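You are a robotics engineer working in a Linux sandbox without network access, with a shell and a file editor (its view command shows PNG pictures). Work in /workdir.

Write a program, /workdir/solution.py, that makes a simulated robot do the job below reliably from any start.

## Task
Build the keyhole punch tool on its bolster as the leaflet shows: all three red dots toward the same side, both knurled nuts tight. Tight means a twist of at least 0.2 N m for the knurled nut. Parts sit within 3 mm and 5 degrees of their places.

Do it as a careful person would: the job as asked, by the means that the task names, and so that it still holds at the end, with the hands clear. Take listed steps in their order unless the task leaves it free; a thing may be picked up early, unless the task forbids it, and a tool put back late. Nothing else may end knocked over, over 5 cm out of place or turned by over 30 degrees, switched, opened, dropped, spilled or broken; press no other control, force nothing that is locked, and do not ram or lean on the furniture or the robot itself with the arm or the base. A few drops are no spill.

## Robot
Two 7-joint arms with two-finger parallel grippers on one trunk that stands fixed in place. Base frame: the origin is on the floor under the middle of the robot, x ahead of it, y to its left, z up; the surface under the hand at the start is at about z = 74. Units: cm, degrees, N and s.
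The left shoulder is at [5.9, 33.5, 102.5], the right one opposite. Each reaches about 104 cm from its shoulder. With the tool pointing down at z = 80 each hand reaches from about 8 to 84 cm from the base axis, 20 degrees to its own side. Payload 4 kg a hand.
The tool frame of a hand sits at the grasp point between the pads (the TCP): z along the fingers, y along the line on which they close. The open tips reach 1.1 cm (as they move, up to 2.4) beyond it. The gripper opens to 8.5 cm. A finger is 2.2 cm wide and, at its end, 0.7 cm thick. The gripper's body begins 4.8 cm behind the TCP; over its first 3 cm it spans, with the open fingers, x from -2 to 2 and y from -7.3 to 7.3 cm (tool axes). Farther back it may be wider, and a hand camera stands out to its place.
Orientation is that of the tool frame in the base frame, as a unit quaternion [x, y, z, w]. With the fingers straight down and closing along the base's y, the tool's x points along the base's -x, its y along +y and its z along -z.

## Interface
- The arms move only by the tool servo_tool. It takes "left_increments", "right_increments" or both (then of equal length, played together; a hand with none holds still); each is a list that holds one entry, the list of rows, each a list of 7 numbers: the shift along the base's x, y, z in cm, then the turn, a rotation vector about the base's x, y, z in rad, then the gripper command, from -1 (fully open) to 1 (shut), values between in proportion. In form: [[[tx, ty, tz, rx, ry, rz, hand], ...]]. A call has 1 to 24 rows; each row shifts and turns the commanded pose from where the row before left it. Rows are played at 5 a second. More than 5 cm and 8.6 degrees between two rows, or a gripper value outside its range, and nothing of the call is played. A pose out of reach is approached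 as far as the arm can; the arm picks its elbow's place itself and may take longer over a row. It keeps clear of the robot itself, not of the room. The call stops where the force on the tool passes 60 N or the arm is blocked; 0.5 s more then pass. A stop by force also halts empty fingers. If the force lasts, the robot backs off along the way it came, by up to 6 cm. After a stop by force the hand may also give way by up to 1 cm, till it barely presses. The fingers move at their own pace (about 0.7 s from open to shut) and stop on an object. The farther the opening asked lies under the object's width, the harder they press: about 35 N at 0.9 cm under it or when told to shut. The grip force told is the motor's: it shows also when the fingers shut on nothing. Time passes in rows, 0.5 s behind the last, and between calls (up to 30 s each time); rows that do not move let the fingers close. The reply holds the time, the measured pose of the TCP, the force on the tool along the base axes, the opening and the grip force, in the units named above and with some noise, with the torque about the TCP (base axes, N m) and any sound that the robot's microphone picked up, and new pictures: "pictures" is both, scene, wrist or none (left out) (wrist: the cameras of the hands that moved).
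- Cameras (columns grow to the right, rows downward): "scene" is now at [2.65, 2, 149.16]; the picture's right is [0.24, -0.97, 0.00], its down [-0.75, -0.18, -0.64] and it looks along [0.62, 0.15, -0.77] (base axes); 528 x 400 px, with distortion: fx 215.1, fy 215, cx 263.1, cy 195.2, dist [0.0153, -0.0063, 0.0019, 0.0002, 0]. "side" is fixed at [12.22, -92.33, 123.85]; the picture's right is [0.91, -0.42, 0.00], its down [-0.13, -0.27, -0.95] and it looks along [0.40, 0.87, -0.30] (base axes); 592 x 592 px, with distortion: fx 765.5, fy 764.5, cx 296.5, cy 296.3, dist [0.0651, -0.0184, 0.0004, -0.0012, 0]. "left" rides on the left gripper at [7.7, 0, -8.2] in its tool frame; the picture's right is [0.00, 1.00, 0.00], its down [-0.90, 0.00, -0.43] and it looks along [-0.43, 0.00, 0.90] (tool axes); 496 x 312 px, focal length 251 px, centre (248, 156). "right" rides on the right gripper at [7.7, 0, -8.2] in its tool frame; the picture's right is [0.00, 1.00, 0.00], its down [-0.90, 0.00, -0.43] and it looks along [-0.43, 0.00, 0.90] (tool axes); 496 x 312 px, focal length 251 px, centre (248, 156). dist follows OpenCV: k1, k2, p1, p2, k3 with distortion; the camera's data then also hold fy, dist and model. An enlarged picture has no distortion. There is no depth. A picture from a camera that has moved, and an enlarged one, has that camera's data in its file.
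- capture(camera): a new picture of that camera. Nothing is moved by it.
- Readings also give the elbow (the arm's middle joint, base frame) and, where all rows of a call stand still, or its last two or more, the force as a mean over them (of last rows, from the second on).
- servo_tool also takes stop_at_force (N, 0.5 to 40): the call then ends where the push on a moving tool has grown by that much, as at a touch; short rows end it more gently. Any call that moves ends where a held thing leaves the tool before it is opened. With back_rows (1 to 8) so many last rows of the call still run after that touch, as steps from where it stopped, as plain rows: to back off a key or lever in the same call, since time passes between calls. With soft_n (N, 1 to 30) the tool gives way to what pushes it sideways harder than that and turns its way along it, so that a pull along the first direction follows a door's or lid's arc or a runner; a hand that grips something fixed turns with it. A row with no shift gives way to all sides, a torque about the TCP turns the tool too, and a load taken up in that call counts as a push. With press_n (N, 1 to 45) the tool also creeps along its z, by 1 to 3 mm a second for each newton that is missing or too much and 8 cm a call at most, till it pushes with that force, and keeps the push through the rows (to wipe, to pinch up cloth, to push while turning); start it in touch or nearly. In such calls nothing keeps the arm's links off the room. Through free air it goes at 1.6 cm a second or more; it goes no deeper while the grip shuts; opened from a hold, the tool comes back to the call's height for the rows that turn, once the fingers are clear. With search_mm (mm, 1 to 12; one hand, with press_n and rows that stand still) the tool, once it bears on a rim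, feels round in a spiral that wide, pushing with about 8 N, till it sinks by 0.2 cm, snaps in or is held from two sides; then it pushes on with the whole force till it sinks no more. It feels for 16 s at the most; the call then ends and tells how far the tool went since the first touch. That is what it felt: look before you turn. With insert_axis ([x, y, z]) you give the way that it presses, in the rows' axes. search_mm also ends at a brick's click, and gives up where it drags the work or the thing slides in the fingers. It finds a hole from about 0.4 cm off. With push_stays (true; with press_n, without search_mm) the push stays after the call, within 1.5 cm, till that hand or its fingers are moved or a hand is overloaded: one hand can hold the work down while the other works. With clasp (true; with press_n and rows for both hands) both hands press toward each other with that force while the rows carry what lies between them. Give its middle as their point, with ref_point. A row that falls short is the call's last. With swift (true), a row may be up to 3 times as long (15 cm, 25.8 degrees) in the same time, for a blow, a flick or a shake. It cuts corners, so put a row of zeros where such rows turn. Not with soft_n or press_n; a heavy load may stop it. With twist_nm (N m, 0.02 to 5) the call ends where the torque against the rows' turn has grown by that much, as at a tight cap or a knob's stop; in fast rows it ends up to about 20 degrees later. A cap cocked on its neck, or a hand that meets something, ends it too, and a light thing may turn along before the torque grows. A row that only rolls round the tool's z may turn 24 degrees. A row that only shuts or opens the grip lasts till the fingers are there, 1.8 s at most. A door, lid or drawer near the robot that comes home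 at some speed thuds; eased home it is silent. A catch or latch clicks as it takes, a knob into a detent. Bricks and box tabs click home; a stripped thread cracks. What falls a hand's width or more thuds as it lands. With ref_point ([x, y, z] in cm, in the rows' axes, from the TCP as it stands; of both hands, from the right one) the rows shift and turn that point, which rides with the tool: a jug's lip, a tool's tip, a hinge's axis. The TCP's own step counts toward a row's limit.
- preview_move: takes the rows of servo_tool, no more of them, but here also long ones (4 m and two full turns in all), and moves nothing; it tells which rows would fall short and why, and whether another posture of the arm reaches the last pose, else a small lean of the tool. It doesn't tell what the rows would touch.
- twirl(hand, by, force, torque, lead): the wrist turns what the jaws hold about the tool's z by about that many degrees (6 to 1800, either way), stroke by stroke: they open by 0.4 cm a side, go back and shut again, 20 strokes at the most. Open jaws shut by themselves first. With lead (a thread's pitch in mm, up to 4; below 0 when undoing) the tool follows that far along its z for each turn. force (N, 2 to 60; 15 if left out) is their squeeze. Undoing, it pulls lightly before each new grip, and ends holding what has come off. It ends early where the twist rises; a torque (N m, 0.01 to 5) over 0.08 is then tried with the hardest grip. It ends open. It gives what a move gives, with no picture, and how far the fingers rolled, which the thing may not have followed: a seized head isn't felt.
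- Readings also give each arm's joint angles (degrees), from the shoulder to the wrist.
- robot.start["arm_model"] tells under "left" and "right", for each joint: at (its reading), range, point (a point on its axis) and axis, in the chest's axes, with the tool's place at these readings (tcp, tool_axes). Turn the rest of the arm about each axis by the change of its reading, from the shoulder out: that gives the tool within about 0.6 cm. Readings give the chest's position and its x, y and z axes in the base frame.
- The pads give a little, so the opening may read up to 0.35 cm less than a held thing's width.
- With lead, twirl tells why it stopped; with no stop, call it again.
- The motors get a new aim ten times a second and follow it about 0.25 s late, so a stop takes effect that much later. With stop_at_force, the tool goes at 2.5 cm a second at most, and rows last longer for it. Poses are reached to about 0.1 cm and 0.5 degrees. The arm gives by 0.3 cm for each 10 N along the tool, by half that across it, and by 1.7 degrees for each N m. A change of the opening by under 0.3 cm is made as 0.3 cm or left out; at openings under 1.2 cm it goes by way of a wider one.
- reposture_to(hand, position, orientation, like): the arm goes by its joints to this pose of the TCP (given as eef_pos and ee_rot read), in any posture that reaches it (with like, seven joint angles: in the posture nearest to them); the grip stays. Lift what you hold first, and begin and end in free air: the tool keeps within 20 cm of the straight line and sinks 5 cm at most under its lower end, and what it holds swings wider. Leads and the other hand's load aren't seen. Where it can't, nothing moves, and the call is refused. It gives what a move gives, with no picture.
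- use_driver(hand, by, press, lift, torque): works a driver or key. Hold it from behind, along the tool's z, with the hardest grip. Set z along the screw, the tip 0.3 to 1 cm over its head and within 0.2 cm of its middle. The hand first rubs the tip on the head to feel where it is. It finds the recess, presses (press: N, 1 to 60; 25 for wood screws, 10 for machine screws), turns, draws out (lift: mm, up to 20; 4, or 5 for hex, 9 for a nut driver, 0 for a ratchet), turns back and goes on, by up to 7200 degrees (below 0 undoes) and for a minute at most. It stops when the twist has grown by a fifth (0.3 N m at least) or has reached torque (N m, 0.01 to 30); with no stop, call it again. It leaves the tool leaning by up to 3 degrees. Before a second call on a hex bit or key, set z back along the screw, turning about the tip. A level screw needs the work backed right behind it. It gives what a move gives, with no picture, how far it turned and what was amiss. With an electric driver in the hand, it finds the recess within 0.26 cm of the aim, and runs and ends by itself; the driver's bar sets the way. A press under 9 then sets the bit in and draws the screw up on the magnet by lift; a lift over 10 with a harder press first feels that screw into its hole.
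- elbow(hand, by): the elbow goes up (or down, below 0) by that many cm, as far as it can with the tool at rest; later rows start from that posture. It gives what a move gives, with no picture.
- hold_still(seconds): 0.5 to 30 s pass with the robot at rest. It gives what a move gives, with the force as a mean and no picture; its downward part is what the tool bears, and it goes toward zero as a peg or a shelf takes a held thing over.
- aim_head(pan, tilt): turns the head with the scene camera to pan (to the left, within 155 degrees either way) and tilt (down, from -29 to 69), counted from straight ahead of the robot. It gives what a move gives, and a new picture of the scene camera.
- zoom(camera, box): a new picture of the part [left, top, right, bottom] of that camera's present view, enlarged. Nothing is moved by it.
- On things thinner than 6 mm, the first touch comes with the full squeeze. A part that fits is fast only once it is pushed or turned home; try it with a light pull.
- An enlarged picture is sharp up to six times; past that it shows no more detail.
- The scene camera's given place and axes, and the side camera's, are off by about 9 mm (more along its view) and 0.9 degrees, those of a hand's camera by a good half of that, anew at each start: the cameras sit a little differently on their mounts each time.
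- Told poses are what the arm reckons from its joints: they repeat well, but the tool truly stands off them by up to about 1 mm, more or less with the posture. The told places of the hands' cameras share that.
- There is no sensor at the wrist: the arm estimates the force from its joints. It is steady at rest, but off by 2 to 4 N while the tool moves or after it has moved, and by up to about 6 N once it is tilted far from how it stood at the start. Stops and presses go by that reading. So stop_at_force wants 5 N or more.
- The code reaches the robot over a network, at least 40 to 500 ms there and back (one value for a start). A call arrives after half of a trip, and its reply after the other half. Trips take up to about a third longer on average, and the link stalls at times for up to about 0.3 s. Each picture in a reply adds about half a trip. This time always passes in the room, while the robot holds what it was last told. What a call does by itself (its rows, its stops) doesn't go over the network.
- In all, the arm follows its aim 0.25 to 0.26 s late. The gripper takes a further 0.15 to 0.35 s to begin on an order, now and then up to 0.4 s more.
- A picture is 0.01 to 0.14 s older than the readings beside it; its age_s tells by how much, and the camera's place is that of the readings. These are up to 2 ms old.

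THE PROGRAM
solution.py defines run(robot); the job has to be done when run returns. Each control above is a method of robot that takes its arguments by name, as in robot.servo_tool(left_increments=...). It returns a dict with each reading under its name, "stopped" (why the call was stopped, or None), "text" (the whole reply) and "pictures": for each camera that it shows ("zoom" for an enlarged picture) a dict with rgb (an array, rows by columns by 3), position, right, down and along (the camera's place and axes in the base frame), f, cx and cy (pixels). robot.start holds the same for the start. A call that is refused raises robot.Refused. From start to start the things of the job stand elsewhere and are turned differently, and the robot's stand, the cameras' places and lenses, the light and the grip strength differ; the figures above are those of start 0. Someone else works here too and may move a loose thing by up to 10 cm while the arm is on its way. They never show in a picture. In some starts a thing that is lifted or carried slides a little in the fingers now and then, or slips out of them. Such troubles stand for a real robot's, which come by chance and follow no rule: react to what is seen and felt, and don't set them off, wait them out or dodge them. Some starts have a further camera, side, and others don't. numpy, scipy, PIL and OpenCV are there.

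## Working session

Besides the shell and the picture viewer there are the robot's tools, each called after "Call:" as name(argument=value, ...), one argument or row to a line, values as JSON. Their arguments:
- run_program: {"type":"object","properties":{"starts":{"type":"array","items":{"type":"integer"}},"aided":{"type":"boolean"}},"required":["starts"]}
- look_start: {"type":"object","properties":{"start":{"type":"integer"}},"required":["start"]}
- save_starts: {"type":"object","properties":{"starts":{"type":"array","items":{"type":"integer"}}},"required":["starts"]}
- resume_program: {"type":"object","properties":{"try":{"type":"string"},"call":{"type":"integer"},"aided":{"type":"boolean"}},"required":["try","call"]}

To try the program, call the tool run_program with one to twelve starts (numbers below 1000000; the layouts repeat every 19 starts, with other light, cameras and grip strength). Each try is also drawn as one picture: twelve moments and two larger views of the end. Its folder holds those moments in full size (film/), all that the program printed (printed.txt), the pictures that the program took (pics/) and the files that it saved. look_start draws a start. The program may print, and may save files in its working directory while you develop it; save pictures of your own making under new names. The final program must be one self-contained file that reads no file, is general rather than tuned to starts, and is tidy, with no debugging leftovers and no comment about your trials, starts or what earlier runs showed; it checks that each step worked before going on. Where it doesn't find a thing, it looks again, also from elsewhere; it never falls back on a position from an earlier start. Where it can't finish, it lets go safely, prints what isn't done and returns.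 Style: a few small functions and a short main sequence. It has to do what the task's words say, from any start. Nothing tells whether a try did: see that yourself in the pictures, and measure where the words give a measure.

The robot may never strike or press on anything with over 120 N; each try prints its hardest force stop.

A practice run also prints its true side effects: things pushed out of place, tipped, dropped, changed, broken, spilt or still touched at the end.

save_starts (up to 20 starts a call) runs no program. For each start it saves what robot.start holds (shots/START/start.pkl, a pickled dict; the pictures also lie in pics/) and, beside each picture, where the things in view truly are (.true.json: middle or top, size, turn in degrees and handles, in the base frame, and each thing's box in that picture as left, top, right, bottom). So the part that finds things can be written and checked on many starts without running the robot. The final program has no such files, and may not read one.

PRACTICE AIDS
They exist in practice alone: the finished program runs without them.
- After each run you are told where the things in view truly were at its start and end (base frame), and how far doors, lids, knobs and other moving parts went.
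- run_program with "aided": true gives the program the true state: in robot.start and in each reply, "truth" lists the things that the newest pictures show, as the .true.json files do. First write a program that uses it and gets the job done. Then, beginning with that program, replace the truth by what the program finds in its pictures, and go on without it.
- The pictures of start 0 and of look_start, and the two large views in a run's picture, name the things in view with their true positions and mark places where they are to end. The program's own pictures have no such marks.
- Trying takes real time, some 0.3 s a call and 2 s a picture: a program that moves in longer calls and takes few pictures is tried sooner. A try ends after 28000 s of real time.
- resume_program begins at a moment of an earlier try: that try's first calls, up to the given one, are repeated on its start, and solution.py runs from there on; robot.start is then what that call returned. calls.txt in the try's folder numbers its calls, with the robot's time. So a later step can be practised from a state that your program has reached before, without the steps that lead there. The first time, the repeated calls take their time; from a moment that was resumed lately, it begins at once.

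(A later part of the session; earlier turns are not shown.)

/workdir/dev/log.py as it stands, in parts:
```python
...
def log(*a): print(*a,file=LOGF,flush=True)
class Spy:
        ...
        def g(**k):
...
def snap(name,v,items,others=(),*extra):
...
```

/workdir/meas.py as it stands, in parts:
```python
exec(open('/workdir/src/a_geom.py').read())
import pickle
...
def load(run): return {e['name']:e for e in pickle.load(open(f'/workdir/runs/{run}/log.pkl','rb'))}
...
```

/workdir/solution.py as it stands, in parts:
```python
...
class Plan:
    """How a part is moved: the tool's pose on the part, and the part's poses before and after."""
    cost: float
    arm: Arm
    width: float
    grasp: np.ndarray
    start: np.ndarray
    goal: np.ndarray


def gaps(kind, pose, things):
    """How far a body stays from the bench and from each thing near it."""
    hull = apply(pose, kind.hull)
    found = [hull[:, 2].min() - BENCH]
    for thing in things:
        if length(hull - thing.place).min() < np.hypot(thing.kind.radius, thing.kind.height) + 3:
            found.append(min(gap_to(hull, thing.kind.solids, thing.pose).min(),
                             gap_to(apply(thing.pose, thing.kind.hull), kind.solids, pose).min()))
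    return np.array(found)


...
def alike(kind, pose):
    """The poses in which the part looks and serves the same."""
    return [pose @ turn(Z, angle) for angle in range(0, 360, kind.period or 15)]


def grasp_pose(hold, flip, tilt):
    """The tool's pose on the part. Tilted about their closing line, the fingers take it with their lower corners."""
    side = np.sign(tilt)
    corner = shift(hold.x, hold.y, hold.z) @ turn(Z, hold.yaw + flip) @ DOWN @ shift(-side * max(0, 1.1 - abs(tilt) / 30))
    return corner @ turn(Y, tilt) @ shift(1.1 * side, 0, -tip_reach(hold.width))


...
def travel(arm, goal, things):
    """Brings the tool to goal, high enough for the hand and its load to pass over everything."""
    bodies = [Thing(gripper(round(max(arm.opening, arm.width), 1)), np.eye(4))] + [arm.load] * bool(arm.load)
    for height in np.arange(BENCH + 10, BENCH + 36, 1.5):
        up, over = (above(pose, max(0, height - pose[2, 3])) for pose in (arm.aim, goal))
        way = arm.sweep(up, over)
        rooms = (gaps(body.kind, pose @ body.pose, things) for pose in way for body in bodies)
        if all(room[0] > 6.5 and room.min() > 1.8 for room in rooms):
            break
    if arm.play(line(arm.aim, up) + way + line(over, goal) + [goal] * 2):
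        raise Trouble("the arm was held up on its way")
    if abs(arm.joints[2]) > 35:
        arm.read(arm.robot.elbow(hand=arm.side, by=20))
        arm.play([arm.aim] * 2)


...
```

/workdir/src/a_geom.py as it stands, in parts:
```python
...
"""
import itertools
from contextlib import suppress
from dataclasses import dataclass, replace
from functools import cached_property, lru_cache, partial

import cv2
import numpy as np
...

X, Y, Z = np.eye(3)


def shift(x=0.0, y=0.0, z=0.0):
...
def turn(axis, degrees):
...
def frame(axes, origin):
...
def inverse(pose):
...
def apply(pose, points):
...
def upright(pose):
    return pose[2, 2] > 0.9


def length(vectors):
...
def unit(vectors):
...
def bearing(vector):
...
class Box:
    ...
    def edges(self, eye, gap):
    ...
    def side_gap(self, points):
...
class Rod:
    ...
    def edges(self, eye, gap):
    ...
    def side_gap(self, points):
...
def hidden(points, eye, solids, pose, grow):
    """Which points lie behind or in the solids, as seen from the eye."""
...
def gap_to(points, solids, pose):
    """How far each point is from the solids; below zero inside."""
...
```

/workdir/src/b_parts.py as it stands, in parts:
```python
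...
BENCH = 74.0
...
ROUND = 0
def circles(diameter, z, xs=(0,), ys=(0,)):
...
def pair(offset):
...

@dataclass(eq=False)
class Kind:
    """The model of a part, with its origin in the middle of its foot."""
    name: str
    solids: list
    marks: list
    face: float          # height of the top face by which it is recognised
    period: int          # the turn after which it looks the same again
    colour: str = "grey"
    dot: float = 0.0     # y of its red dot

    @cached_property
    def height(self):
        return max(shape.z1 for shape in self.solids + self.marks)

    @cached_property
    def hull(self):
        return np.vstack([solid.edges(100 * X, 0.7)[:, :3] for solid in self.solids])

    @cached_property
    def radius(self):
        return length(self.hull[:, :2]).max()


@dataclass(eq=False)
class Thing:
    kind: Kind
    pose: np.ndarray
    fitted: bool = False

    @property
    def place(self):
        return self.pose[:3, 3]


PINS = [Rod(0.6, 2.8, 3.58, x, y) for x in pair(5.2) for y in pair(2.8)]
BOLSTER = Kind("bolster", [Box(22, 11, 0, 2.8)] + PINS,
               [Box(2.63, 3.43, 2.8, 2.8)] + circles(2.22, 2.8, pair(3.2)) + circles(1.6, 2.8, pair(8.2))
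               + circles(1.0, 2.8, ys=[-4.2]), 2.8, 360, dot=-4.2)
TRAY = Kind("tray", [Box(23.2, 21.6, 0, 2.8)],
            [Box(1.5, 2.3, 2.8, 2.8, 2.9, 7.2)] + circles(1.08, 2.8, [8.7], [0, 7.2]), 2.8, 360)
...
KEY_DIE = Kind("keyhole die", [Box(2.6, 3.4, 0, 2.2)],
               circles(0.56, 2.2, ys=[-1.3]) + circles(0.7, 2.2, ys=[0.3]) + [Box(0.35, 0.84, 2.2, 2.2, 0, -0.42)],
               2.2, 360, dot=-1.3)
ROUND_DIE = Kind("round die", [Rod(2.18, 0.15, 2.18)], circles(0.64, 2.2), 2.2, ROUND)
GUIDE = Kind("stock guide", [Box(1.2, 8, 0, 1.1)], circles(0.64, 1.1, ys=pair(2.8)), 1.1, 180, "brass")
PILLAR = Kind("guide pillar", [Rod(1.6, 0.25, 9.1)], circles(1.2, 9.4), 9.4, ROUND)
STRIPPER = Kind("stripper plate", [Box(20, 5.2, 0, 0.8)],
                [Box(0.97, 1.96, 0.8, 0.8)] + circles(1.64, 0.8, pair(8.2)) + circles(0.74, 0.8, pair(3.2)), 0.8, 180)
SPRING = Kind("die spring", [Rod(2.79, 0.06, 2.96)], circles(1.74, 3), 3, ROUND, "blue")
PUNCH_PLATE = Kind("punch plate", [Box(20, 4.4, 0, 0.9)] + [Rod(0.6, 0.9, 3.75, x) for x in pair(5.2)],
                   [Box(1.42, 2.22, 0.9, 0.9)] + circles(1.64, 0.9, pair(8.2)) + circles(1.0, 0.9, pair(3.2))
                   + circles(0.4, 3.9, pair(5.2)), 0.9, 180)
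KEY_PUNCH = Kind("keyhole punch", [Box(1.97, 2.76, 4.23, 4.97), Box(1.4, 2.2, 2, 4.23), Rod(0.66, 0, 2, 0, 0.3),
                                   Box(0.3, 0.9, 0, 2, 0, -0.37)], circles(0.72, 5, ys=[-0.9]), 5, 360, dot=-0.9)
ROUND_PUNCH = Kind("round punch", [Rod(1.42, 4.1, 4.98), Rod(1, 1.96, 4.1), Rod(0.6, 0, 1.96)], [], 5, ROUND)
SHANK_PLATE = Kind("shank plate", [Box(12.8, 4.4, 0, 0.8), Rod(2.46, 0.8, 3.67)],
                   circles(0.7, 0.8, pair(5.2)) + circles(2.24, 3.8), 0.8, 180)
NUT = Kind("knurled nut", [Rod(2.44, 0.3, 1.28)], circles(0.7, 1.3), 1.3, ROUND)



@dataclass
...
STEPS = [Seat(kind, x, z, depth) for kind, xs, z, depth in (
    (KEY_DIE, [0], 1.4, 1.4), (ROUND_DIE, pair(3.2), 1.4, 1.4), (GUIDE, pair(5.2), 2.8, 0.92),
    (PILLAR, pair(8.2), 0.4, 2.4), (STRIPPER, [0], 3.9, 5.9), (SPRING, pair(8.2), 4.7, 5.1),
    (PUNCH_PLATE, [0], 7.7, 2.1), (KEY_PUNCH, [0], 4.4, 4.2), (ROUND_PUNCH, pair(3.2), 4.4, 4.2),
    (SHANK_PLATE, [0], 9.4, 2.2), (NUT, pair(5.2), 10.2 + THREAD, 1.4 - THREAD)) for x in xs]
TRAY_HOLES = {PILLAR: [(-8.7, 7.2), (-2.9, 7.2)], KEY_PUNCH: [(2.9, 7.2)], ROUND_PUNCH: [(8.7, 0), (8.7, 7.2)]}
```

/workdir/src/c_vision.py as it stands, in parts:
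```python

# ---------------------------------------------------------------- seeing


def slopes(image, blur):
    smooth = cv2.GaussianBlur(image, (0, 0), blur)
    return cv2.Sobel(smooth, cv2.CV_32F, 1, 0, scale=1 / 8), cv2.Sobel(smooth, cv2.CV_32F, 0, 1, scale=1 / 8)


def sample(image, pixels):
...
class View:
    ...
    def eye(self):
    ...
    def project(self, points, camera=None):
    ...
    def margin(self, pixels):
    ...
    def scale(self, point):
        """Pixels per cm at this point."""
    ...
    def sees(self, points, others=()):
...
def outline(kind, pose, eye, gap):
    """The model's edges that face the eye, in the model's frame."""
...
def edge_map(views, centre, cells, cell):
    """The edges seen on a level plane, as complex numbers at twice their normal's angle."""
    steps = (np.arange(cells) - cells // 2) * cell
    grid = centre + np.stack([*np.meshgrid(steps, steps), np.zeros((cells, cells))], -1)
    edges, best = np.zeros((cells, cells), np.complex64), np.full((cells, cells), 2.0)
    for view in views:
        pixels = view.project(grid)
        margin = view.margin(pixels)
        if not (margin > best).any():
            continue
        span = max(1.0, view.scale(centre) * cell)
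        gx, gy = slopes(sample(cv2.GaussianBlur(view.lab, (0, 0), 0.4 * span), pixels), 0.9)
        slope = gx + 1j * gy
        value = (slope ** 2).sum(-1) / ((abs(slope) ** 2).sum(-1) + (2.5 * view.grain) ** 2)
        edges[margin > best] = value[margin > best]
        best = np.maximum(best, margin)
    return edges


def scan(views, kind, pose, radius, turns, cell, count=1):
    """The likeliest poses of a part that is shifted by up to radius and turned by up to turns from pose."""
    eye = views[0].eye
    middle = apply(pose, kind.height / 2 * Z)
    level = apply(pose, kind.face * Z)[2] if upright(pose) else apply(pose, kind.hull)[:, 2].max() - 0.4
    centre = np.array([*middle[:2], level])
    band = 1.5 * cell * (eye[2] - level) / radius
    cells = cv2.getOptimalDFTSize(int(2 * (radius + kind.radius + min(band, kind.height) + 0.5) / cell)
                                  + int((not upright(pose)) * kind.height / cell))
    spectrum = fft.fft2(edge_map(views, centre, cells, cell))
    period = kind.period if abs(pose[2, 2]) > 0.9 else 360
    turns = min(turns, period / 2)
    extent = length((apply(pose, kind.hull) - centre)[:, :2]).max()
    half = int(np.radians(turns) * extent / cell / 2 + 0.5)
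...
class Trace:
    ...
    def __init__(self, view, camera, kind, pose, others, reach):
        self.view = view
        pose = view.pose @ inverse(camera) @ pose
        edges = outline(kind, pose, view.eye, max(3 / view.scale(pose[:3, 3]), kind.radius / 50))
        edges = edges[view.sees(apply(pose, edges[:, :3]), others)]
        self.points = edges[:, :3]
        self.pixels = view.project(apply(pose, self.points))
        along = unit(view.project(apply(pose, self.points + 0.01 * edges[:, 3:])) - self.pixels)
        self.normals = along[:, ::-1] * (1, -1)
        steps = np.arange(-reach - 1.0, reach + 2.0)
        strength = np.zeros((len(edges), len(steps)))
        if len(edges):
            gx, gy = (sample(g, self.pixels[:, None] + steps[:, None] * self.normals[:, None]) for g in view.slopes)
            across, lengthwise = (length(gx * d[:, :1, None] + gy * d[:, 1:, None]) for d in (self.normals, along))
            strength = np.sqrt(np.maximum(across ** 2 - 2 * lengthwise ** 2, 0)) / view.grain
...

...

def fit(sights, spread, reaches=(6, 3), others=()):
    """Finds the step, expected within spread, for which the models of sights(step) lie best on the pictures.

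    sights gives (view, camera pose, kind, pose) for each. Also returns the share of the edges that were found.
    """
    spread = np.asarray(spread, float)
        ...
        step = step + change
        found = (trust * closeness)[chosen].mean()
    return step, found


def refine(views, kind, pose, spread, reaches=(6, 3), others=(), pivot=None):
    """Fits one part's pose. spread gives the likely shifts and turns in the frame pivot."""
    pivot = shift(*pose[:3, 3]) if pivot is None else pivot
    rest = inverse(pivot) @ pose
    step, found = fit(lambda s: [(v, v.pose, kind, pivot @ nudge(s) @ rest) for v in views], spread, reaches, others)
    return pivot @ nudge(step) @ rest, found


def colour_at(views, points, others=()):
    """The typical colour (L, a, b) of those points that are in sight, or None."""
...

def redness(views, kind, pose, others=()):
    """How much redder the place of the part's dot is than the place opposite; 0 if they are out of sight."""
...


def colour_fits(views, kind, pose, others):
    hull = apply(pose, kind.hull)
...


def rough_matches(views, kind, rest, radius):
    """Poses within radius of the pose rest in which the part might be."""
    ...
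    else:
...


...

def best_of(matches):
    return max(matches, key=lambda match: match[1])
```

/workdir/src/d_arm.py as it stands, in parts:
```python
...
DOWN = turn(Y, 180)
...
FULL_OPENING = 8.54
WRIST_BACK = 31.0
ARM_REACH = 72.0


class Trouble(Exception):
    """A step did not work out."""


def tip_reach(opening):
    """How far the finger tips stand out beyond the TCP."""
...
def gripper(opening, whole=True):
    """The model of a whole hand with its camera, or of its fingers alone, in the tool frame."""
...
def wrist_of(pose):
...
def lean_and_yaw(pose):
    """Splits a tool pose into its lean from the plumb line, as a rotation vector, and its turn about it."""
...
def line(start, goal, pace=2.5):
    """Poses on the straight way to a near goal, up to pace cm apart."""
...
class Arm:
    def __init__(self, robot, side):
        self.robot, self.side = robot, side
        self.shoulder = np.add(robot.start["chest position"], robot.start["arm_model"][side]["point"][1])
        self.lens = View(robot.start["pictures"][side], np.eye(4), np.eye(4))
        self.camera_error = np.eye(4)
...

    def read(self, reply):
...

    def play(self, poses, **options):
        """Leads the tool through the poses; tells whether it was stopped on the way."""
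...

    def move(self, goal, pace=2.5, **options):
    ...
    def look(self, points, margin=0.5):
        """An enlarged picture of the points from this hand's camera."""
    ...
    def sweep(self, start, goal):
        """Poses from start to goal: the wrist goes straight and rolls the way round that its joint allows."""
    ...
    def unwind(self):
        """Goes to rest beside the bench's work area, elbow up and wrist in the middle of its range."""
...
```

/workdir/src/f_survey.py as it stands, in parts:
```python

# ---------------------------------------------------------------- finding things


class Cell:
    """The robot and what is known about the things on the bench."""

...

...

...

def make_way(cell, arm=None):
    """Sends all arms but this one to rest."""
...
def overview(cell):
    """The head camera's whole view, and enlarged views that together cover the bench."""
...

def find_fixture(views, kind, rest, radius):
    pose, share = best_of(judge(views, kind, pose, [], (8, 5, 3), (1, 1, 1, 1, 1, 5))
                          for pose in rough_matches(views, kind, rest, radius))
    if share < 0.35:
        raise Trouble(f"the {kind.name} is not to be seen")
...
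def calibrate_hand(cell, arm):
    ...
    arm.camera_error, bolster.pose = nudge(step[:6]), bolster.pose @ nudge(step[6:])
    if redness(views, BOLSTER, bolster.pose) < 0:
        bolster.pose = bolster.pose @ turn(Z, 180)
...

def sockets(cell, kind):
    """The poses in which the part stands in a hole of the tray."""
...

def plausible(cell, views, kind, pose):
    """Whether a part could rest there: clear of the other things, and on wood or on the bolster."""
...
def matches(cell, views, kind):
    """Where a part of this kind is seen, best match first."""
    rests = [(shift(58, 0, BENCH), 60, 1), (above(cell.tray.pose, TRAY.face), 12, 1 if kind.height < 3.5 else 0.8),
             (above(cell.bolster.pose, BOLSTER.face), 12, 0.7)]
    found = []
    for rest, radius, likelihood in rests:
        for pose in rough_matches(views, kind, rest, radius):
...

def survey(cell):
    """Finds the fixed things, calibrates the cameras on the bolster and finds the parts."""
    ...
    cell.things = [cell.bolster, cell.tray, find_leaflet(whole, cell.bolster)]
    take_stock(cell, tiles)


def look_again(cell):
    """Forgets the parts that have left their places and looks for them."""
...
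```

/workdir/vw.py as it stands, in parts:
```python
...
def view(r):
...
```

```bash
cd /workdir && cp -r src src_v1 && python3 - <<'E'
import pickle,numpy as np
st=pickle.load(open('shots/0/start.pkl','rb'))
for s in('left','right'): m=st['arm_model'][s]; print(m['axis'][6],m['tool_axes'],m['range'][4:])
def sub(f,a,b):
    s=open(f).read(); assert s.count(a)==1,(f,a,s.count(a)); open(f,'w').write(s.replace(a,b))
# ---- parts
f='src/b_parts.py'
sub(f,'''    dot: float = 0.0     # y of its red dot
''','''    dot: float = 0.0     # y of its red dot
    tumbles: tuple = ()  # the angles by which it may come to rest tipped over
''')
sub(f,'''    fitted: bool = False
''','''    seat: "Seat" = None  # once it is fitted
''')
sub(f,"2.2, 360, dot=-1.3)","2.2, 360, dot=-1.3, tumbles=(90, 180))")
sub(f,"circles(0.64, 2.2), 2.2, ROUND)","circles(0.64, 2.2), 2.2, ROUND, tumbles=(90,))")
sub(f,'1.1, 180, "brass")','1.1, 180, "brass", tumbles=(90,))')
sub(f,"9.4, ROUND)","9.4, ROUND, tumbles=(90,))")
sub(f,'ROUND, "blue")','ROUND, "blue", tumbles=(90,))')
sub(f," 5, 360, dot=-0.9)","\n                 5, 360, dot=-0.9, tumbles=(83,))")
sub(f,"[], 5, ROUND)","[],\n                   5, ROUND, tumbles=(84,))")
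sub(f,"1.3, ROUND)\n\n\n","1.3, ROUND, tumbles=(90,))\n\n")
s=open(f).read(); a=s.index('@dataclass\nclass Hold'); b=s.index('@dataclass\nclass Seat')
s=s[:a]+'''@dataclass
class Hold:
    """Where the fingers take a part: its width there, and a frame between their tips with y on their closing line."""
    width: float
    tips: np.ndarray


def hold(width, z, yaw=0, y=0):
    return Hold(width, shift(0, y, z) @ turn(Z, yaw))


HOLDS = {
    KEY_DIE: [hold(3.4, 1.5), hold(2.6, 1.5, 90)],
    ROUND_DIE: [hold(2.2, 1.5)],
    GUIDE: [hold(1.2, 0.2, 90, y) for y in pair(2.6)],
    PILLAR: [hold(1.6, 6.8)],
    STRIPPER: [hold(5.2, 0.15)],
    SPRING: [hold(2.8, 1.0)],
    PUNCH_PLATE: [hold(4.4, 0.15)],
    KEY_PUNCH: [hold(2.8, 4.28), hold(2.0, 4.28, 90)],
    ROUND_PUNCH: [hold(1.5, 4.28)],
    SHANK_PLATE: [hold(4.4, 0.15)] + [hold(2.46, 1.8, yaw) for yaw in range(0, 180, 45)],
    NUT: [hold(2.46, 0.35)],
}


def holds(kind, pose):
    """The ways to take the part as it rests; a tumbled one is taken across either of its level axes."""
    if upright(pose):
        return HOLDS[kind]
    size, steepest = [*np.ptp(kind.hull, axis=0)[:2], kind.height], np.argmax(abs(pose[2, :3]))
    up, found = np.eye(3)[steepest] * np.sign(pose[2, steepest]), []
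    for index, across in enumerate((X, Y, Z)):
        near_top = max(HOLDS[kind][0].tips[2, 3] + 0.37, min(1.7, kind.height))
        tips = (kind.height / 2 if 2 in (index, steepest) else near_top) * Z - (size[steepest] / 2 - 0.22) * up
        if index != steepest and size[index] < 8.1:
            found.append(Hold(size[index], frame(np.transpose([np.cross(across, up), across, up]), tips)))
    return found


def resting(kind, pose, spot):
    """The part turned as in pose, lying with its middle over the spot."""
    middle, lowest = apply(pose, kind.height / 2 * Z), apply(pose, np.vstack([kind.hull, [0, 0, 0]]))[:, 2].min()
    return shift(*(spot - np.r_[middle[:2], lowest])) @ pose


def tipped(kind, angles):
    """The part tipped by these angles onto each of its different sides."""
    return [turn(Y, angle) @ turn(Z, side) for angle in angles
            for side in (range(0, 360, 90) if kind.dot and 0 < angle < 180 else [0])]


'''+s[b:].replace('@dataclass\nclass Seat','@dataclass(eq=False)\nclass Seat')
open(f,'w').write(s)
sub('src/a_geom.py',"return pose[2, 2] > 0.9","return pose[2, 2] > 0.75")
# ---- vision
f='src/c_vision.py'
sub(f,'''    level = apply(pose, kind.face * Z)[2] if upright(pose) else apply(pose, kind.hull)[:, 2].max() - 0.4
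''','''    level = np.median(apply(pose, [kind.face * Z] if upright(pose) else outline(kind, pose, eye, cell)[:, :3])[:, 2])
''')
sub(f,'''        edges = edges[view.sees(apply(pose, edges[:, :3]), others)]
''','''        self.whole, edges = len(edges), edges[view.sees(apply(pose, edges[:, :3]), others)]
''')
sub(f,"found = (trust * closeness)[chosen].mean()","found = (trust * closeness)[chosen].sum() / max(len(offsets), least * sum(t.whole for t in traces))")
sub(f,"def fit(sights, spread, reaches=(6, 3), others=()):","def fit(sights, spread, reaches=(6, 3), others=(), least=0.0):")
sub(f,"Also returns the share of the edges that were found.\n","Also returns the share of the visible edges that\n    were found, which is cut down if less than the share least of them is visible.\n")
sub(f,"for v in views], spread, reaches, others)","for v in views],\n                      spread, reaches, others, 0.3)")
s=open(f).read(); a=s.index('def redness'); b=s.index('def colour_fits'); c=s.index('def rough_matches'); d=s.index('def best_of')
s=s[:a]+'''def dot_agrees(views, kind, pose, others=()):
    """From 0 to 1, how well the red dot agrees with the pose: it has to be redder than the place opposite."""
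    spot = np.array([[0, 0, 0], [0.1, 0, 0], [-0.1, 0, 0], [0, 0.1, 0], [0, -0.1, 0]])
    facing = [view for view in views if unit(apply(inverse(pose), view.eye) - kind.face * Z)[2] > 0.15]
    here, there = (colour_at(facing, apply(pose, spot + (0, y, kind.face)), others) for y in (kind.dot, -kind.dot))
    if here is None:
        return 0.3 if there is not None and there[1] > 12 else 0.9
    return np.interp(here[1] - (0 if there is None else there[1]), [-10, 3, 12], [0.3, 0.45, 1])


'''+s[b:c]+'''def rough_matches(views, kind, rest, radius, window=20.0):
    """Poses within radius of the pose rest in which the part might be, sought window by window."""
    cell = max(np.clip(0.08 * np.sqrt(kind.radius), 0.1, 0.3), 0.9 / views[0].scale(rest[:3, 3]))
    count = int(np.ceil(radius / window))
    window, poses = radius / count, []
    for x, y in itertools.product(np.linspace(window - radius, radius - window, count), repeat=2):
        top = apply(shift(x, y) @ rest, kind.face * Z)
        near = [view for view in views if view.margin(view.project(top)) > -0.8 * window * view.scale(top)]
        if near:
            poses += scan(near, kind, shift(x, y) @ rest, window + 0.1, 180, cell, 3 + int(window / kind.radius / 5))
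    return poses + [pose @ turn(Z, 180) for pose in poses if kind.dot and upright(pose)]


def judge(views, kind, pose, others, reaches=(5, 3), spread=(1, 1, 0.05, 0.2, 0.2, 5)):
    """Fits a part that rests near pose. Returns its pose and, from 0 to 1, how well its edges and its dot agree."""
    pose, share = refine(views, kind, pose, spread, reaches, others)
    return pose, share * (dot_agrees(views, kind, pose, others) if kind.dot else 1)


'''+s[d:]
s=s.replace("pivot = shift(*pose[:3, 3]) if pivot is None else pivot","pivot = shift(*apply(pose, kind.height / 2 * Z)) if pivot is None else pivot")
open(f,'w').write(s)
E
cat s4.py s2.py
```

```text
[0.0019, 0.0, -1.0] [[-1.0, -0.0011, -0.0019], [-0.0011, 1.0, 0.0], [0.0019, 0.0, -1.0]] [[-175.0, 175.0], [-117.0, 117.0], [-175.0, 175.0]]
[-0.0012, -0.0002, 1.0] [[-1.0, 0.0008, -0.0012], [0.0008, 1.0, 0.0002], [0.0012, 0.0002, -1.0]] [[-175.0, 175.0], [-117.0, 117.0], [-175.0, 175.0]]
from s2 import *
class C(Cell):
    def __init__(s): s.things=[]; s.misses=[]; s.head_error=np.eye(4)
for d in sorted(glob.glob('runs/00[67]*'))[int(sys.argv[1])::2]:
    s,V,TT,big,err=prep(d); t0=time.time(); out=f'{s}:'
    p=pickle.load(open(d+'/survey.pkl','rb'))['pics'][0]
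    for v in V: v.pose=v.told
    c=C(); b=find_fixture(V,BOLSTER,shift(58,0,BENCH),30); out+=f' bol{length(b.place-big[-1].place):.1f}/{bearing(b.pose[:3,0]):.0f}'
    c.bolster=big[-1]; calibrate_head(c,V)
    for v in V: v.pose=v.told@c.head_error
    lf=find_leaflet(View(p,told(p),c.head_error),c.bolster); out+=f' lf{(lf.place-c.bolster.place)[:2].round()}{bearing(lf.pose[:3,0]):.0f}'
    c.tray=find_fixture(V,TRAY,shift(58,0,BENCH),45); out+=f' tray{length(c.tray.place-big[-2].place):.1f}/{bearing(c.tray.pose[:3,0]):.0f}'
    c.things=[c.bolster,c.tray,lf]; worst=0
    for kind in (PILLAR, SPRING, KEY_DIE, NUT, ROUND_DIE, PUNCH_PLATE, STRIPPER, SHANK_PLATE, GUIDE, KEY_PUNCH, ROUND_PUNCH):
        n=sum(q.kind is kind for q in STEPS); R=[]
        tr=[t.place for t in TT if t.kind is kind]+[apply(big[-2].pose,[2.9,0,2.8])]*(kind is NUT)
        for pose,sh in matches(c,V,kind):
            if len(R)<=n and all(gap_to(apply(pose,(kind.face-.3)*Z),t.kind.solids,t.pose)>.4 for t in c.things):
                e=min(length(pose[:3,3]-t) for t in tr); R.append(f'{sh*100:.0f}'+('' if e<1 else 'x'+(str(pose[:3,3].round().astype(int)) if sh>.55 else '')))
                if len(R)<=n: c.things.append(Thing(kind,pose)); worst=max(worst,e)
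        out+=f' {kind.name.split()[0][:2]}{kind.name.split()[-1][:2]} '+','.join(R)
    print(out,'worst',round(worst,1),'t',round(time.time()-t0),flush=True)
from lib import *
K={k.name:k for k in(KEY_DIE,ROUND_DIE,GUIDE,PILLAR,STRIPPER,SPRING,PUNCH_PLATE,KEY_PUNCH,ROUND_PUNCH,SHANK_PLATE,NUT)}
def truth(s):
    T=json.load(open(f'shots/{s%19}/pics/000_scene.true.json'))['things']
    return [Thing(K[t['name']],shift(*t['centre'][:2],t['foot_top_z'][0])@turn(Z,t['yaw'])) for t in T]
def prep(d):
    s=int(d.split('start')[1]); S=pickle.load(open(d+'/survey.pkl','rb')); V=[View(p,told(p),np.eye(4)) for p in S['pics'][1:]]
    TT=truth(s); big=[t for t in TT if t.kind in(STRIPPER,PUNCH_PLATE,SHANK_PLATE)]
    kd=[t for t in TT if t.kind is KEY_DIE][0]; big.append(Thing(TRAY,kd.pose@shift(-2.9,7.2,-2.8)))
    seen=[refine(V,t.kind,scan(V,t.kind,t.pose,5,4,.2)[0],[1,1,1.5,1,1,5],(8,5,3))[0] for t in big]
    from scipy.optimize import least_squares
    v=V[1]
    r=least_squares(lambda x:np.r_[np.concatenate([(v.project(apply(t.pose,t.kind.hull[::20]),v.told@nudge(x))-v.project(apply(p,t.kind.hull[::20]))).ravel() for t,p in zip(big,seen)]),x],np.zeros(6))
    for v in V: v.pose=v.told@nudge(r.x)
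    b=Thing(BOLSTER,refine(V,BOLSTER,scan(V,BOLSTER,shift(58,0,BENCH)@turn(Z,-90),25,10,.25)[0],[1,1,.1,.1,.1,5])[0])
    return s,V,TT,big+[b],r.x
if __name__=='__main__':
  crops=[]
  for d in sorted(glob.glob('runs/00[67]*')):
    s,V,TT,big,err=prep(d)
    grey=np.median(np.vstack([v.colours(apply(big[-1].pose,[[x,y,2.8] for x in(-7,-3,3,7) for y in(-4.5,4.5)])) for v in V if v.margin(v.project(big[-1].place))>20]),0)
    out=f'{s} err{err} grey{grey}'
    for t in TT:
        if t.kind in(ROUND_PUNCH,KEY_PUNCH):
            top=apply(t.pose,5*Z); v=max(V,key=lambda v:v.margin(v.project(top))); u=v.project(apply(t.pose,3*Z))
            crops.append(cv2.resize(cv2.getRectSubPix(rgb(v),(64,80),tuple(map(float,u))),None,fx=2,fy=2))
            if t.kind is ROUND_PUNCH: out+=f' {v.colours(top[None])[0].round()}/{np.median(v.colours(top+[[1.5,0,0],[0,1.5,0],[0,-1.5,0]]),0).round()}'
    print(out)
  cv2.imwrite('pics/m.png',np.vstack([np.hstack(crops[i:i+15]) for i in range(0,45,15)]))
```

```bash
cd /workdir && cat > src/e_plan.py <<'E'


# ---------------------------------------------------------------- planning

TILTS = (0, 7.5, 15, 22.5, 30, 36, 45, 54)


@dataclass
class Goal:
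    """Where a part is to be set, how far it slides in to get there, and the thing that takes it."""
    pose: np.ndarray
    depth: float = 0.0
    base: Thing = None
    seat: Seat = None


@dataclass
class Plan:
    """How a part is moved: the tool's pose on the part, and the part's poses before and after."""
    cost: float
    arm: Arm
    width: float
    opening: float
    grasp: np.ndarray
    start: np.ndarray
    goal: Goal


def gaps(kind, pose, things):
    """How far a body stays from the bench and from each thing near it."""
    hull = apply(pose, kind.hull)
    found = [hull[:, 2].min() - BENCH]
    for thing in things:
        if length(hull - thing.place).min() < np.hypot(thing.kind.radius, thing.kind.height) + 3:
            found.append(min(gap_to(hull, thing.kind.solids, thing.pose).min(),
                             gap_to(apply(thing.pose, thing.kind.hull), kind.solids, pose).min()))
    return np.array(found)


def strain(arm, pose, rise):
    """How awkward this tool pose, and the way up from it, is for the arm; infinite if out of reach."""
    if -pose[2, 2] < np.cos(np.radians(56)):
        return np.inf
    stretch = [length(wrist_of(above(pose, height)) - arm.shoulder) for height in (0, rise)]
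    lean, roll = length(lean_and_yaw(pose)[0]), abs(arm.roll(pose) - 180)
    beyond_bench = abs(wrist_of(pose)[1]) > max(45, abs(pose[1, 3]) + 2)
    if max(stretch) > ARM_REACH or min(stretch) < 27 or roll > 155 or beyond_bench or arm.bend(above(pose, rise)) > 104:
        return np.inf
    return lean / 10 + (roll / 150) ** 2 + max(0, max(stretch) - 68) / 5


def crowding(pose, opening, things):
    """How close the hand comes to other things in this pose; infinite if it would touch one."""
    room = gaps(gripper(opening), pose, things)
    return 4 * (np.maximum(0, 0.8 - room) ** 2).sum() if room.min() > 0.04 else np.inf


def alike(kind, pose):
    """The poses in which the part looks and serves the same."""
    return [pose @ turn(Z, angle) for angle in range(0, 360, kind.period or 15)]


def grasp_pose(tips, tilt, width):
    """The tool's pose on the part. Tilted about their closing line, the fingers take it with their lower corners."""
    side = np.sign(tilt)
    corner = tips @ DOWN @ shift(-side * max(0, 1.1 - abs(tilt) / 30))
    return corner @ turn(Y, tilt) @ shift(1.1 * side, 0, -tip_reach(width))


def easiest(arm, kind, grasp, opening, goals, things):
    """The cost of the goal that, in one of its turns, is easiest with this grasp, and that goal."""
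    options = [replace(goal, pose=pose) for goal in goals for pose in alike(kind, goal.pose)]
    best = np.inf, None
    for cost, goal in sorted(((strain(arm, g.pose @ grasp, max(8, g.depth + 5)), g) for g in options), key=FIRST):
        if cost >= best[0]:
            break
        best = min(best, (cost + crowding(goal.pose @ grasp, opening, things), goal), key=FIRST)
    return best


def plan_move(arms, kind, start, goals, things, tilts=TILTS):
    """The easiest way for one hand to bring a part from start to one of the goals, or None."""
    flips = (0,) if kind.period == ROUND and abs(start[2, 2]) > 0.9 else (0, 180)
    for finger_room, tilt in itertools.product((1.0, 0.5), tilts):
        plans = []
        for arm, way, flip, lean in itertools.product(arms, holds(kind, start), flips, {-tilt, tilt}):
            grasp = grasp_pose(way.tips @ turn(Z, flip), lean, way.width)
            opening = min(way.width + finger_room, FULL_OPENING)
            taking, begin = easiest(arm, kind, grasp, opening, [Goal(start)], things)
            leaving, end = easiest(arm, kind, grasp, opening, goals if begin else [], things)
            if end:
                plans.append(Plan(taking + leaving, arm, way.width, opening, grasp, begin.pose, end))
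        if plans:
            return min(plans, key=lambda plan: plan.cost)
    return None


def route(arm, goal, things):
    """Tool poses up to goal, high enough for the hand and its load to pass over everything."""
    bodies = [Thing(gripper(round(max(arm.opening, arm.width), 1)), np.eye(4))] + [arm.load] * bool(arm.load)
    for height in np.arange(BENCH + 10, BENCH + 36, 1.5):
        up, over = (above(pose, max(0, height - pose[2, 3])) for pose in (arm.aim, goal))
        way = arm.sweep(up, over)
        rooms = (gaps(body.kind, pose @ body.pose, things) for pose in way for body in bodies)
        if all(room[0] > 6.5 and room.min() > 1.8 for room in rooms):
            break
    return line(arm.aim, up) + way + line(over, goal) + [goal] * 2


def travel(arm, goal, things):
    """Brings the tool to goal; if its joints hold it up, the arm starts afresh from its resting posture."""
    if arm.play(route(arm, goal, things)):
        log('HELD UP')  # DEV
        arm.move(above(arm.aim, max(0, BENCH + 30 - arm.aim[2, 3])))
        arm.unwind()
        if arm.play(route(arm, goal, things)):
            raise Trouble("the arm was held up on its way")
    if abs(arm.joints[2]) > 35:
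        arm.read(arm.robot.elbow(hand=arm.side, by=20))
        arm.play([arm.aim] * 2)
E
cat > src/g_search.py <<'E'


# ---------------------------------------------------------------- searching for a part that has gone


def strays(cell, kind):
    """The spots at which the head camera sees something of the part's colour that was not there at first."""
    tiles = overview(cell)[1]
    sign = 1 if kind.colour == "brass" else -1
    now, first = sign * yellowness(tiles), sign * cell.first_look
    change = np.nan_to_num(now - np.maximum(first, np.nanmedian(first)))
    for thing in cell.besides(cell.tray):
        change.flat[hidden(BENCH_GRID.reshape(-1, 3), tiles[0].eye, thing.kind.solids, thing.pose, 0.4)] = 0
    change = ndimage.gaussian_filter(np.maximum(change, 0), 1.5)
    peaks = (change == ndimage.maximum_filter(change, 41)) & (change > 2.5)
    log('strays', BENCH_GRID[peaks][:, :2].round().tolist(), change[peaks])  # DEV
    return BENCH_GRID[peaks][np.argsort(-change[peaks])[:4]]


def likely_spots(cell, kind):
    """Where to look: where the part was last had, then where the bench has changed, then all over it."""
    yield cell.last_had
    yield from strays(cell, kind)
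    yield from sorted(BENCH_GRID[20::45, 25::45].reshape(-1, 3), key=lambda spot: length(spot - cell.last_had))


def look_round(cell, spot, radius, rolls):
    """Views of the spot from several sides, by the hand that is nearer to it."""
    arm = min(cell.arms, key=lambda arm: length(spot - arm.shoulder))
    make_way(cell, arm)
    arm.opening = FULL_OPENING
    out, height, views = (spot - arm.shoulder)[:2], radius + 5, []
    lean = np.degrees(np.arcsin(np.clip((length(out) - 62) / (WRIST_BACK + height), 0, 0.7)))
    for roll in rolls:
        lowest = shift(*spot) @ turn(Z, bearing(out)) @ turn(Y, -lean) @ shift(z=height) @ turn(Z, roll) @ DOWN
        for pose in (above(lowest, rise) for rise in range(0, 12, 2)):
            if strain(arm, pose, 0) < np.inf and gaps(gripper(FULL_OPENING), pose, cell.things).min() > 2:
                travel(arm, pose, cell.things)
                views.append(arm.look(spot[None], radius + 1))
                break
    return views


def lying_guesses(cell, views, kind, spot, radius):
    """The likeliest poses near the spot in which the part rests, any side up, on the bench or on something flat."""
    floors = {BENCH} | {round(t.place[2] + t.kind.face, 1) for t in cell.things if t.kind.radius > 5 and upright(t.pose)
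                        and t.kind.solids[0].side_gap(apply(inverse(t.pose), spot)) < radius + kind.size}
    rests = [resting(kind, way, [*spot[:2], floor]) for way in tipped(kind, (0, *kind.tumbles)) for floor in floors]
    near = cell.near(spot, radius + kind.size + 4)
    rated = [(judge([view], kind, pose, near, (6,), ASKEW)[1], pose) for view in views for rest in rests
             for pose in rough_matches([view], kind, rest, radius, 4) if gaps(kind, pose, near).min() > -0.7]
    return [pose for _, pose in sorted(rated, key=FIRST)[-16:]]


def lodged_guesses(cell, kind, spot, radius):
    """The poses near the spot in which the part is wholly or partly in a free seat or in a hole of the tray."""
    goals = sockets(cell, kind, cell.things) + [cell.goal(seat) for seat in cell.free_seats() if seat.kind is kind]
    return [above(goal.pose, height) @ turn(Z, flip) for goal in goals
            if length((goal.pose[:3, 3] - spot)[:2]) < radius + 1
            for height in np.arange(0, goal.depth + 0.5, 0.6) for flip in ((0, 180) if kind.dot else (0,))]


def inspect(cell, kind, spot, radius, rolls):
    """How the part might lie within radius of the spot, best match first. Its neighbours are measured anew."""
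    views = look_round(cell, spot, radius + kind.size, rolls)
    if len(views) < 2:
        return []
    near, found = cell.near(spot, radius + kind.size + 4), []
    for part in set(near) & set(cell.loose()):
        pose, share = judge(views, part.kind, part.pose, cell.besides(part), (12, 6, 3))
        part.pose = pose if share > 0.6 else part.pose
    for guesses, overlap in ((lying_guesses(cell, views, kind, spot, radius), 0.45),
                             (lodged_guesses(cell, kind, spot, radius), np.inf)):
        for guess, (spread, likelihood) in itertools.product(guesses, ((LEVEL, 1), (ASKEW, 0.93))):
            pose, share = judge(views, kind, guess, near, (12, 6, 3), spread)
            if gaps(kind, pose, near).min() > -overlap:
                found.append((pose, share * likelihood))
    found.sort(key=lambda match: -match[1])
    if found: log('inspect', spot, radius, len(views), *[f'{apply(p, kind.height / 2 * Z).round(1)}{p[2, :3].round(2)} {s:.2f}' for p, s in found[:1] + [m for m in found if m[0][2, 2] * found[0][0][2, 2] < -.5 or m[0][:3, 2] @ found[0][0][:3, 2] < .7 or length((m[0] - found[0][0])[:3, 3]) > 2][:1]])  # DEV
    for view in views: snap(f'insp{radius}', view, [(kind, found[0][0] if found else shift(*spot))], near, spot)  # DEV
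    return found


def search(cell, kind):
    """Looks for a part with the hands' cameras, first widely, then closely at what resembles it."""
    tried = []
    for spot in likely_spots(cell, kind):
        for guess, likeness in inspect(cell, kind, spot, 8, (110, 250)):
            middle = apply(guess, kind.height / 2 * Z)
            if likeness > 0.42 and all(length(middle - other) > 1.5 for other in tried):
                tried.append(middle)
                found = inspect(cell, kind, middle, 2, (300, 180, 60))
                if found and found[0][1] > SURE:
                    return Thing(kind, found[0][0])
    raise Stuck(f"a {kind.name} is not to be found")
E
python3 - <<'E'
def sub(f,a,b):
    s=open(f).read(); assert s.count(a)==1,(f,a,s.count(a)); open(f,'w').write(s.replace(a,b))
def cut(f,a,b,new):
    s=open(f).read(); i=s.index(a); j=s.index(b,i) if b else len(s); open(f,'w').write(s[:i]+new+s[j:])
open('ed.py','w').write('''def sub(f,a,b):
    f=glob.glob(f'/workdir/src/{f}_*')[0] if len(f)==1 else f
    s=open(f).read(); assert s.count(a)==1,(f,a,s.count(a)); open(f,'w').write(s.replace(a,b))
def cut(f,a,b,new):
    f=glob.glob(f'/workdir/src/{f}_*')[0] if len(f)==1 else f
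    s=open(f).read(); i=s.index(a); j=s.index(b,i) if b else len(s); open(f,'w').write(s[:i]+new+s[j:])
import glob
''')
sub('src/a_geom.py','from functools import cached_property, lru_cache, partial\n','from functools import cached_property, lru_cache, partial\nfrom operator import itemgetter\n')
sub('src/a_geom.py','import itertools\n','import itertools\nfrom collections import Counter\n')
sub('src/a_geom.py','X, Y, Z = np.eye(3)\n','X, Y, Z = np.eye(3)\nFIRST = itemgetter(0)\n')
sub('src/b_parts.py','''        return length(self.hull[:, :2]).max()
''','''        return length(self.hull[:, :2]).max()

    @property
    def size(self):
        """How far it may reach out from its middle, however it lies."""
        return max(self.radius, self.height / 2)
''')
f='src/c_vision.py'
sub(f,'''-- seeing

''','''-- seeing

LEVEL = (1, 1, 0.05, 0.2, 0.2, 5)  # how far a guess may be off, in shift and turn, for a part that rests level
ASKEW = (1, 1, 1, 12, 12, 12)      # the same for a part that may lean on something
SURE = 0.5                         # the share of its edges that has to be seen to be sure of a part

''')
sub(f,'spread=(1, 1, 0.05, 0.2, 0.2, 5)','spread=LEVEL')
f='src/d_arm.py'
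sub(f,'''class Trouble(Exception):
    """A step did not work out."""
''','''class Stuck(Exception):
    """The job cannot be finished."""


class Trouble(Stuck):
    """A step did not work out, and may be tried again."""
''')
sub(f,'WRIST_BACK = 31.0\n','UPPER_ARM, FOREARM, WRIST_BACK = 42.1, 31.4, 31.0\n')
sub(f,'''        self.shoulder = np.add(robot.start["chest position"], robot.start["arm_model"][side]["point"][1])
''','''        model = robot.start["arm_model"][side]
        self.shoulder = np.add(robot.start["chest position"], model["point"][1])
        self.roll_sense = np.sign(np.dot(model["axis"][-1], model["tool_axes"][2]))
''')
sub(f,'''    def play(self''','''    def bend(self, pose):
        """The angle between the forearm and the tool for this pose, with the elbow up."""
        out = wrist_of(pose) - self.shoulder
        drop = np.arccos((FOREARM ** 2 + out @ out - UPPER_ARM ** 2) / (2 * FOREARM * length(out)))
        forearm = apply(turn(unit(np.array([-out[1], out[0], 0])), np.degrees(drop)), unit(out))
        return np.degrees(np.arccos(min(1, forearm @ pose[:3, 2])))

    def play(self''')
f='src/f_survey.py'
cut(f,'class Cell','def make_way','''BENCH_GRID = np.stack(np.meshgrid(np.arange(28, 98, 0.3), np.arange(-54, 54, 0.3), BENCH + 1.5), -1)[:, :, 0]


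class Cell:
    """The robot and what is known about the things on the bench."""

    def __init__(self, robot):
        self.robot = robot
        self.arms = [Arm(robot, "left"), Arm(robot, "right")]
        self.head_error = np.eye(4)
        self.bolster = self.tray = None
        self.first_look = None  # the bench's colours before anything was moved
        self.last_had = None    # the spot on the bench over which a part was last lost
        self.things = []
        self.tight = False

    def besides(self, part):
        return [thing for thing in self.things if thing is not part]

    def near(self, spot, radius):
        return [thing for thing in self.things if length((thing.place - spot)[:2]) < radius + 2 * thing.kind.size]

    def loose(self):
        return [thing for thing in self.things if thing.kind in HOLDS and not thing.seat]

    def missing(self, kind):
        return sum(seat.kind is kind for seat in STEPS) - sum(thing.kind is kind for thing in self.things)

    def forget(self, part, pose):
        """Gives up the part's place; it was last had at this pose."""
        self.things.remove(part)
        self.last_had = np.r_[pose[:2, 3], BENCH + 1.5]

    def free_seats(self):
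        return [seat for seat in STEPS if not any(thing.seat is seat for thing in self.things)]

    def goal(self, seat):
        base = next((thing for thing in self.things if thing.kind is PUNCH_PLATE and thing.seat), self.bolster)
        return Goal(self.bolster.pose @ shift(seat.x, 0, seat.z), seat.depth, base, seat)


''')
sub(f,'''finding things


BENCH''','''finding things

BENCH''')
sub(f,'share < 0.35','share < 0.25')
sub(f,'''def find_fixture''','''def yellowness(tiles):
    """How yellow the bench looks at each point of its grid."""
    pixels = [view.project(BENCH_GRID) for view in tiles]
    margins = np.array([view.margin(p) for view, p in zip(tiles, pixels)])
    colours = [sample(cv2.GaussianBlur(view.lab, (0, 0), 1.5), p)[..., 2] for view, p in zip(tiles, pixels)]
    return np.where(margins.max(0) > 0, np.choose(margins.argmax(0), colours), np.nan)


def find_fixture''')
cut(f,'    if redness(views, BOLSTER','    log(','''    for view in views:
        view.pose = view.told @ arm.camera_error
    bolster.pose = max(bolster.pose, bolster.pose @ turn(Z, 180),
                       key=lambda pose: sum(dot_agrees([view], BOLSTER, pose) == 1 for view in views))
''')
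cut(f,'def sockets','def plausible','''def sockets(cell, kind, things):
    """The holes of the tray in which the part can stand, as far as the things leave them free."""
    holes = [cell.tray.pose @ shift(x, y, 0.3) for x, y in TRAY_HOLES.get(kind, [])]
    others = [thing for thing in things if thing is not cell.tray]
    return [Goal(hole, TRAY.face - 0.3, cell.tray) for hole in holes if all(gaps(kind, hole, others)[1:] > 0.5)]


''')
cut(f,'    found = []\n    for rest','def survey','''    found, window = [], 3.6 if kind.height > 4 * kind.radius else 18
    for rest, radius, likelihood in rests:
        for pose in rough_matches(views, kind, rest, radius, window):
            if plausible(cell, views, kind, pose):
                pose, share = judge(views, kind, pose, cell.things)
                found.append((pose, share * likelihood))
    holes = sockets(cell, kind, cell.things) + [cell.goal(s) for s in STEPS if s.kind is PILLAR and kind is ROUND_PUNCH]
    for hole, flip in itertools.product(holes, (0, 180) if kind.dot else (0,)):
        pose, share = judge(views, kind, hole.pose @ turn(Z, flip), cell.things, spread=(0.2, 0.2, 0.05, 0.5, 0.5, 1))
        found.append((pose, share * (1.5 if kind is PILLAR else 1)))
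    return sorted(found, key=lambda match: -match[1])


def take_stock(cell, views):
    """Finds the parts that the head camera shows."""
    for kind in (PILLAR, SPRING, KEY_DIE, NUT, ROUND_DIE, PUNCH_PLATE, STRIPPER, SHANK_PLATE, GUIDE, KEY_PUNCH, ROUND_PUNCH):
        for pose, share in matches(cell, views, kind):
            top = apply(pose, (kind.face - 0.3) * Z)
            if cell.missing(kind) and share > 0.42 and all(gap_to(top, t.kind.solids, t.pose) > 0.4 for t in cell.things):
                cell.things.append(Thing(kind, pose))
                log('found', kind.name, pose[:3, 3], round(bearing(pose[:3, 0])), round(share, 2))  # DEV


''')
sub(f,'(shift(58, 0, BENCH), 60, 1)','(shift(58, 0, BENCH), 54, 1)')
cut(f,'    take_stock(cell, tiles)\n\n\ndef look_again',None,'''    take_stock(cell, tiles)
    cell.first_look, cell.last_had = yellowness(tiles), cell.bolster.place + 1.5 * Z
''')
E
git mv 2>/dev/null; mv src/g_steps.py src/h_steps.py; awk '{print $0}' all_truth.txt | grep -oE '\[[0-9.]+, -?[0-9.]+, 7[0-9.]+\] \[' | tr -d '[],' | awk 'BEGIN{a=99;b=-99;c=99;d=0}{if($2<a)a=$2;if($2>b)b=$2;if($1<c)c=$1;if($1>d)d=$1}END{print a,b,c,d}'
```

```text
-46.0 44.7 34.3 88.6
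```

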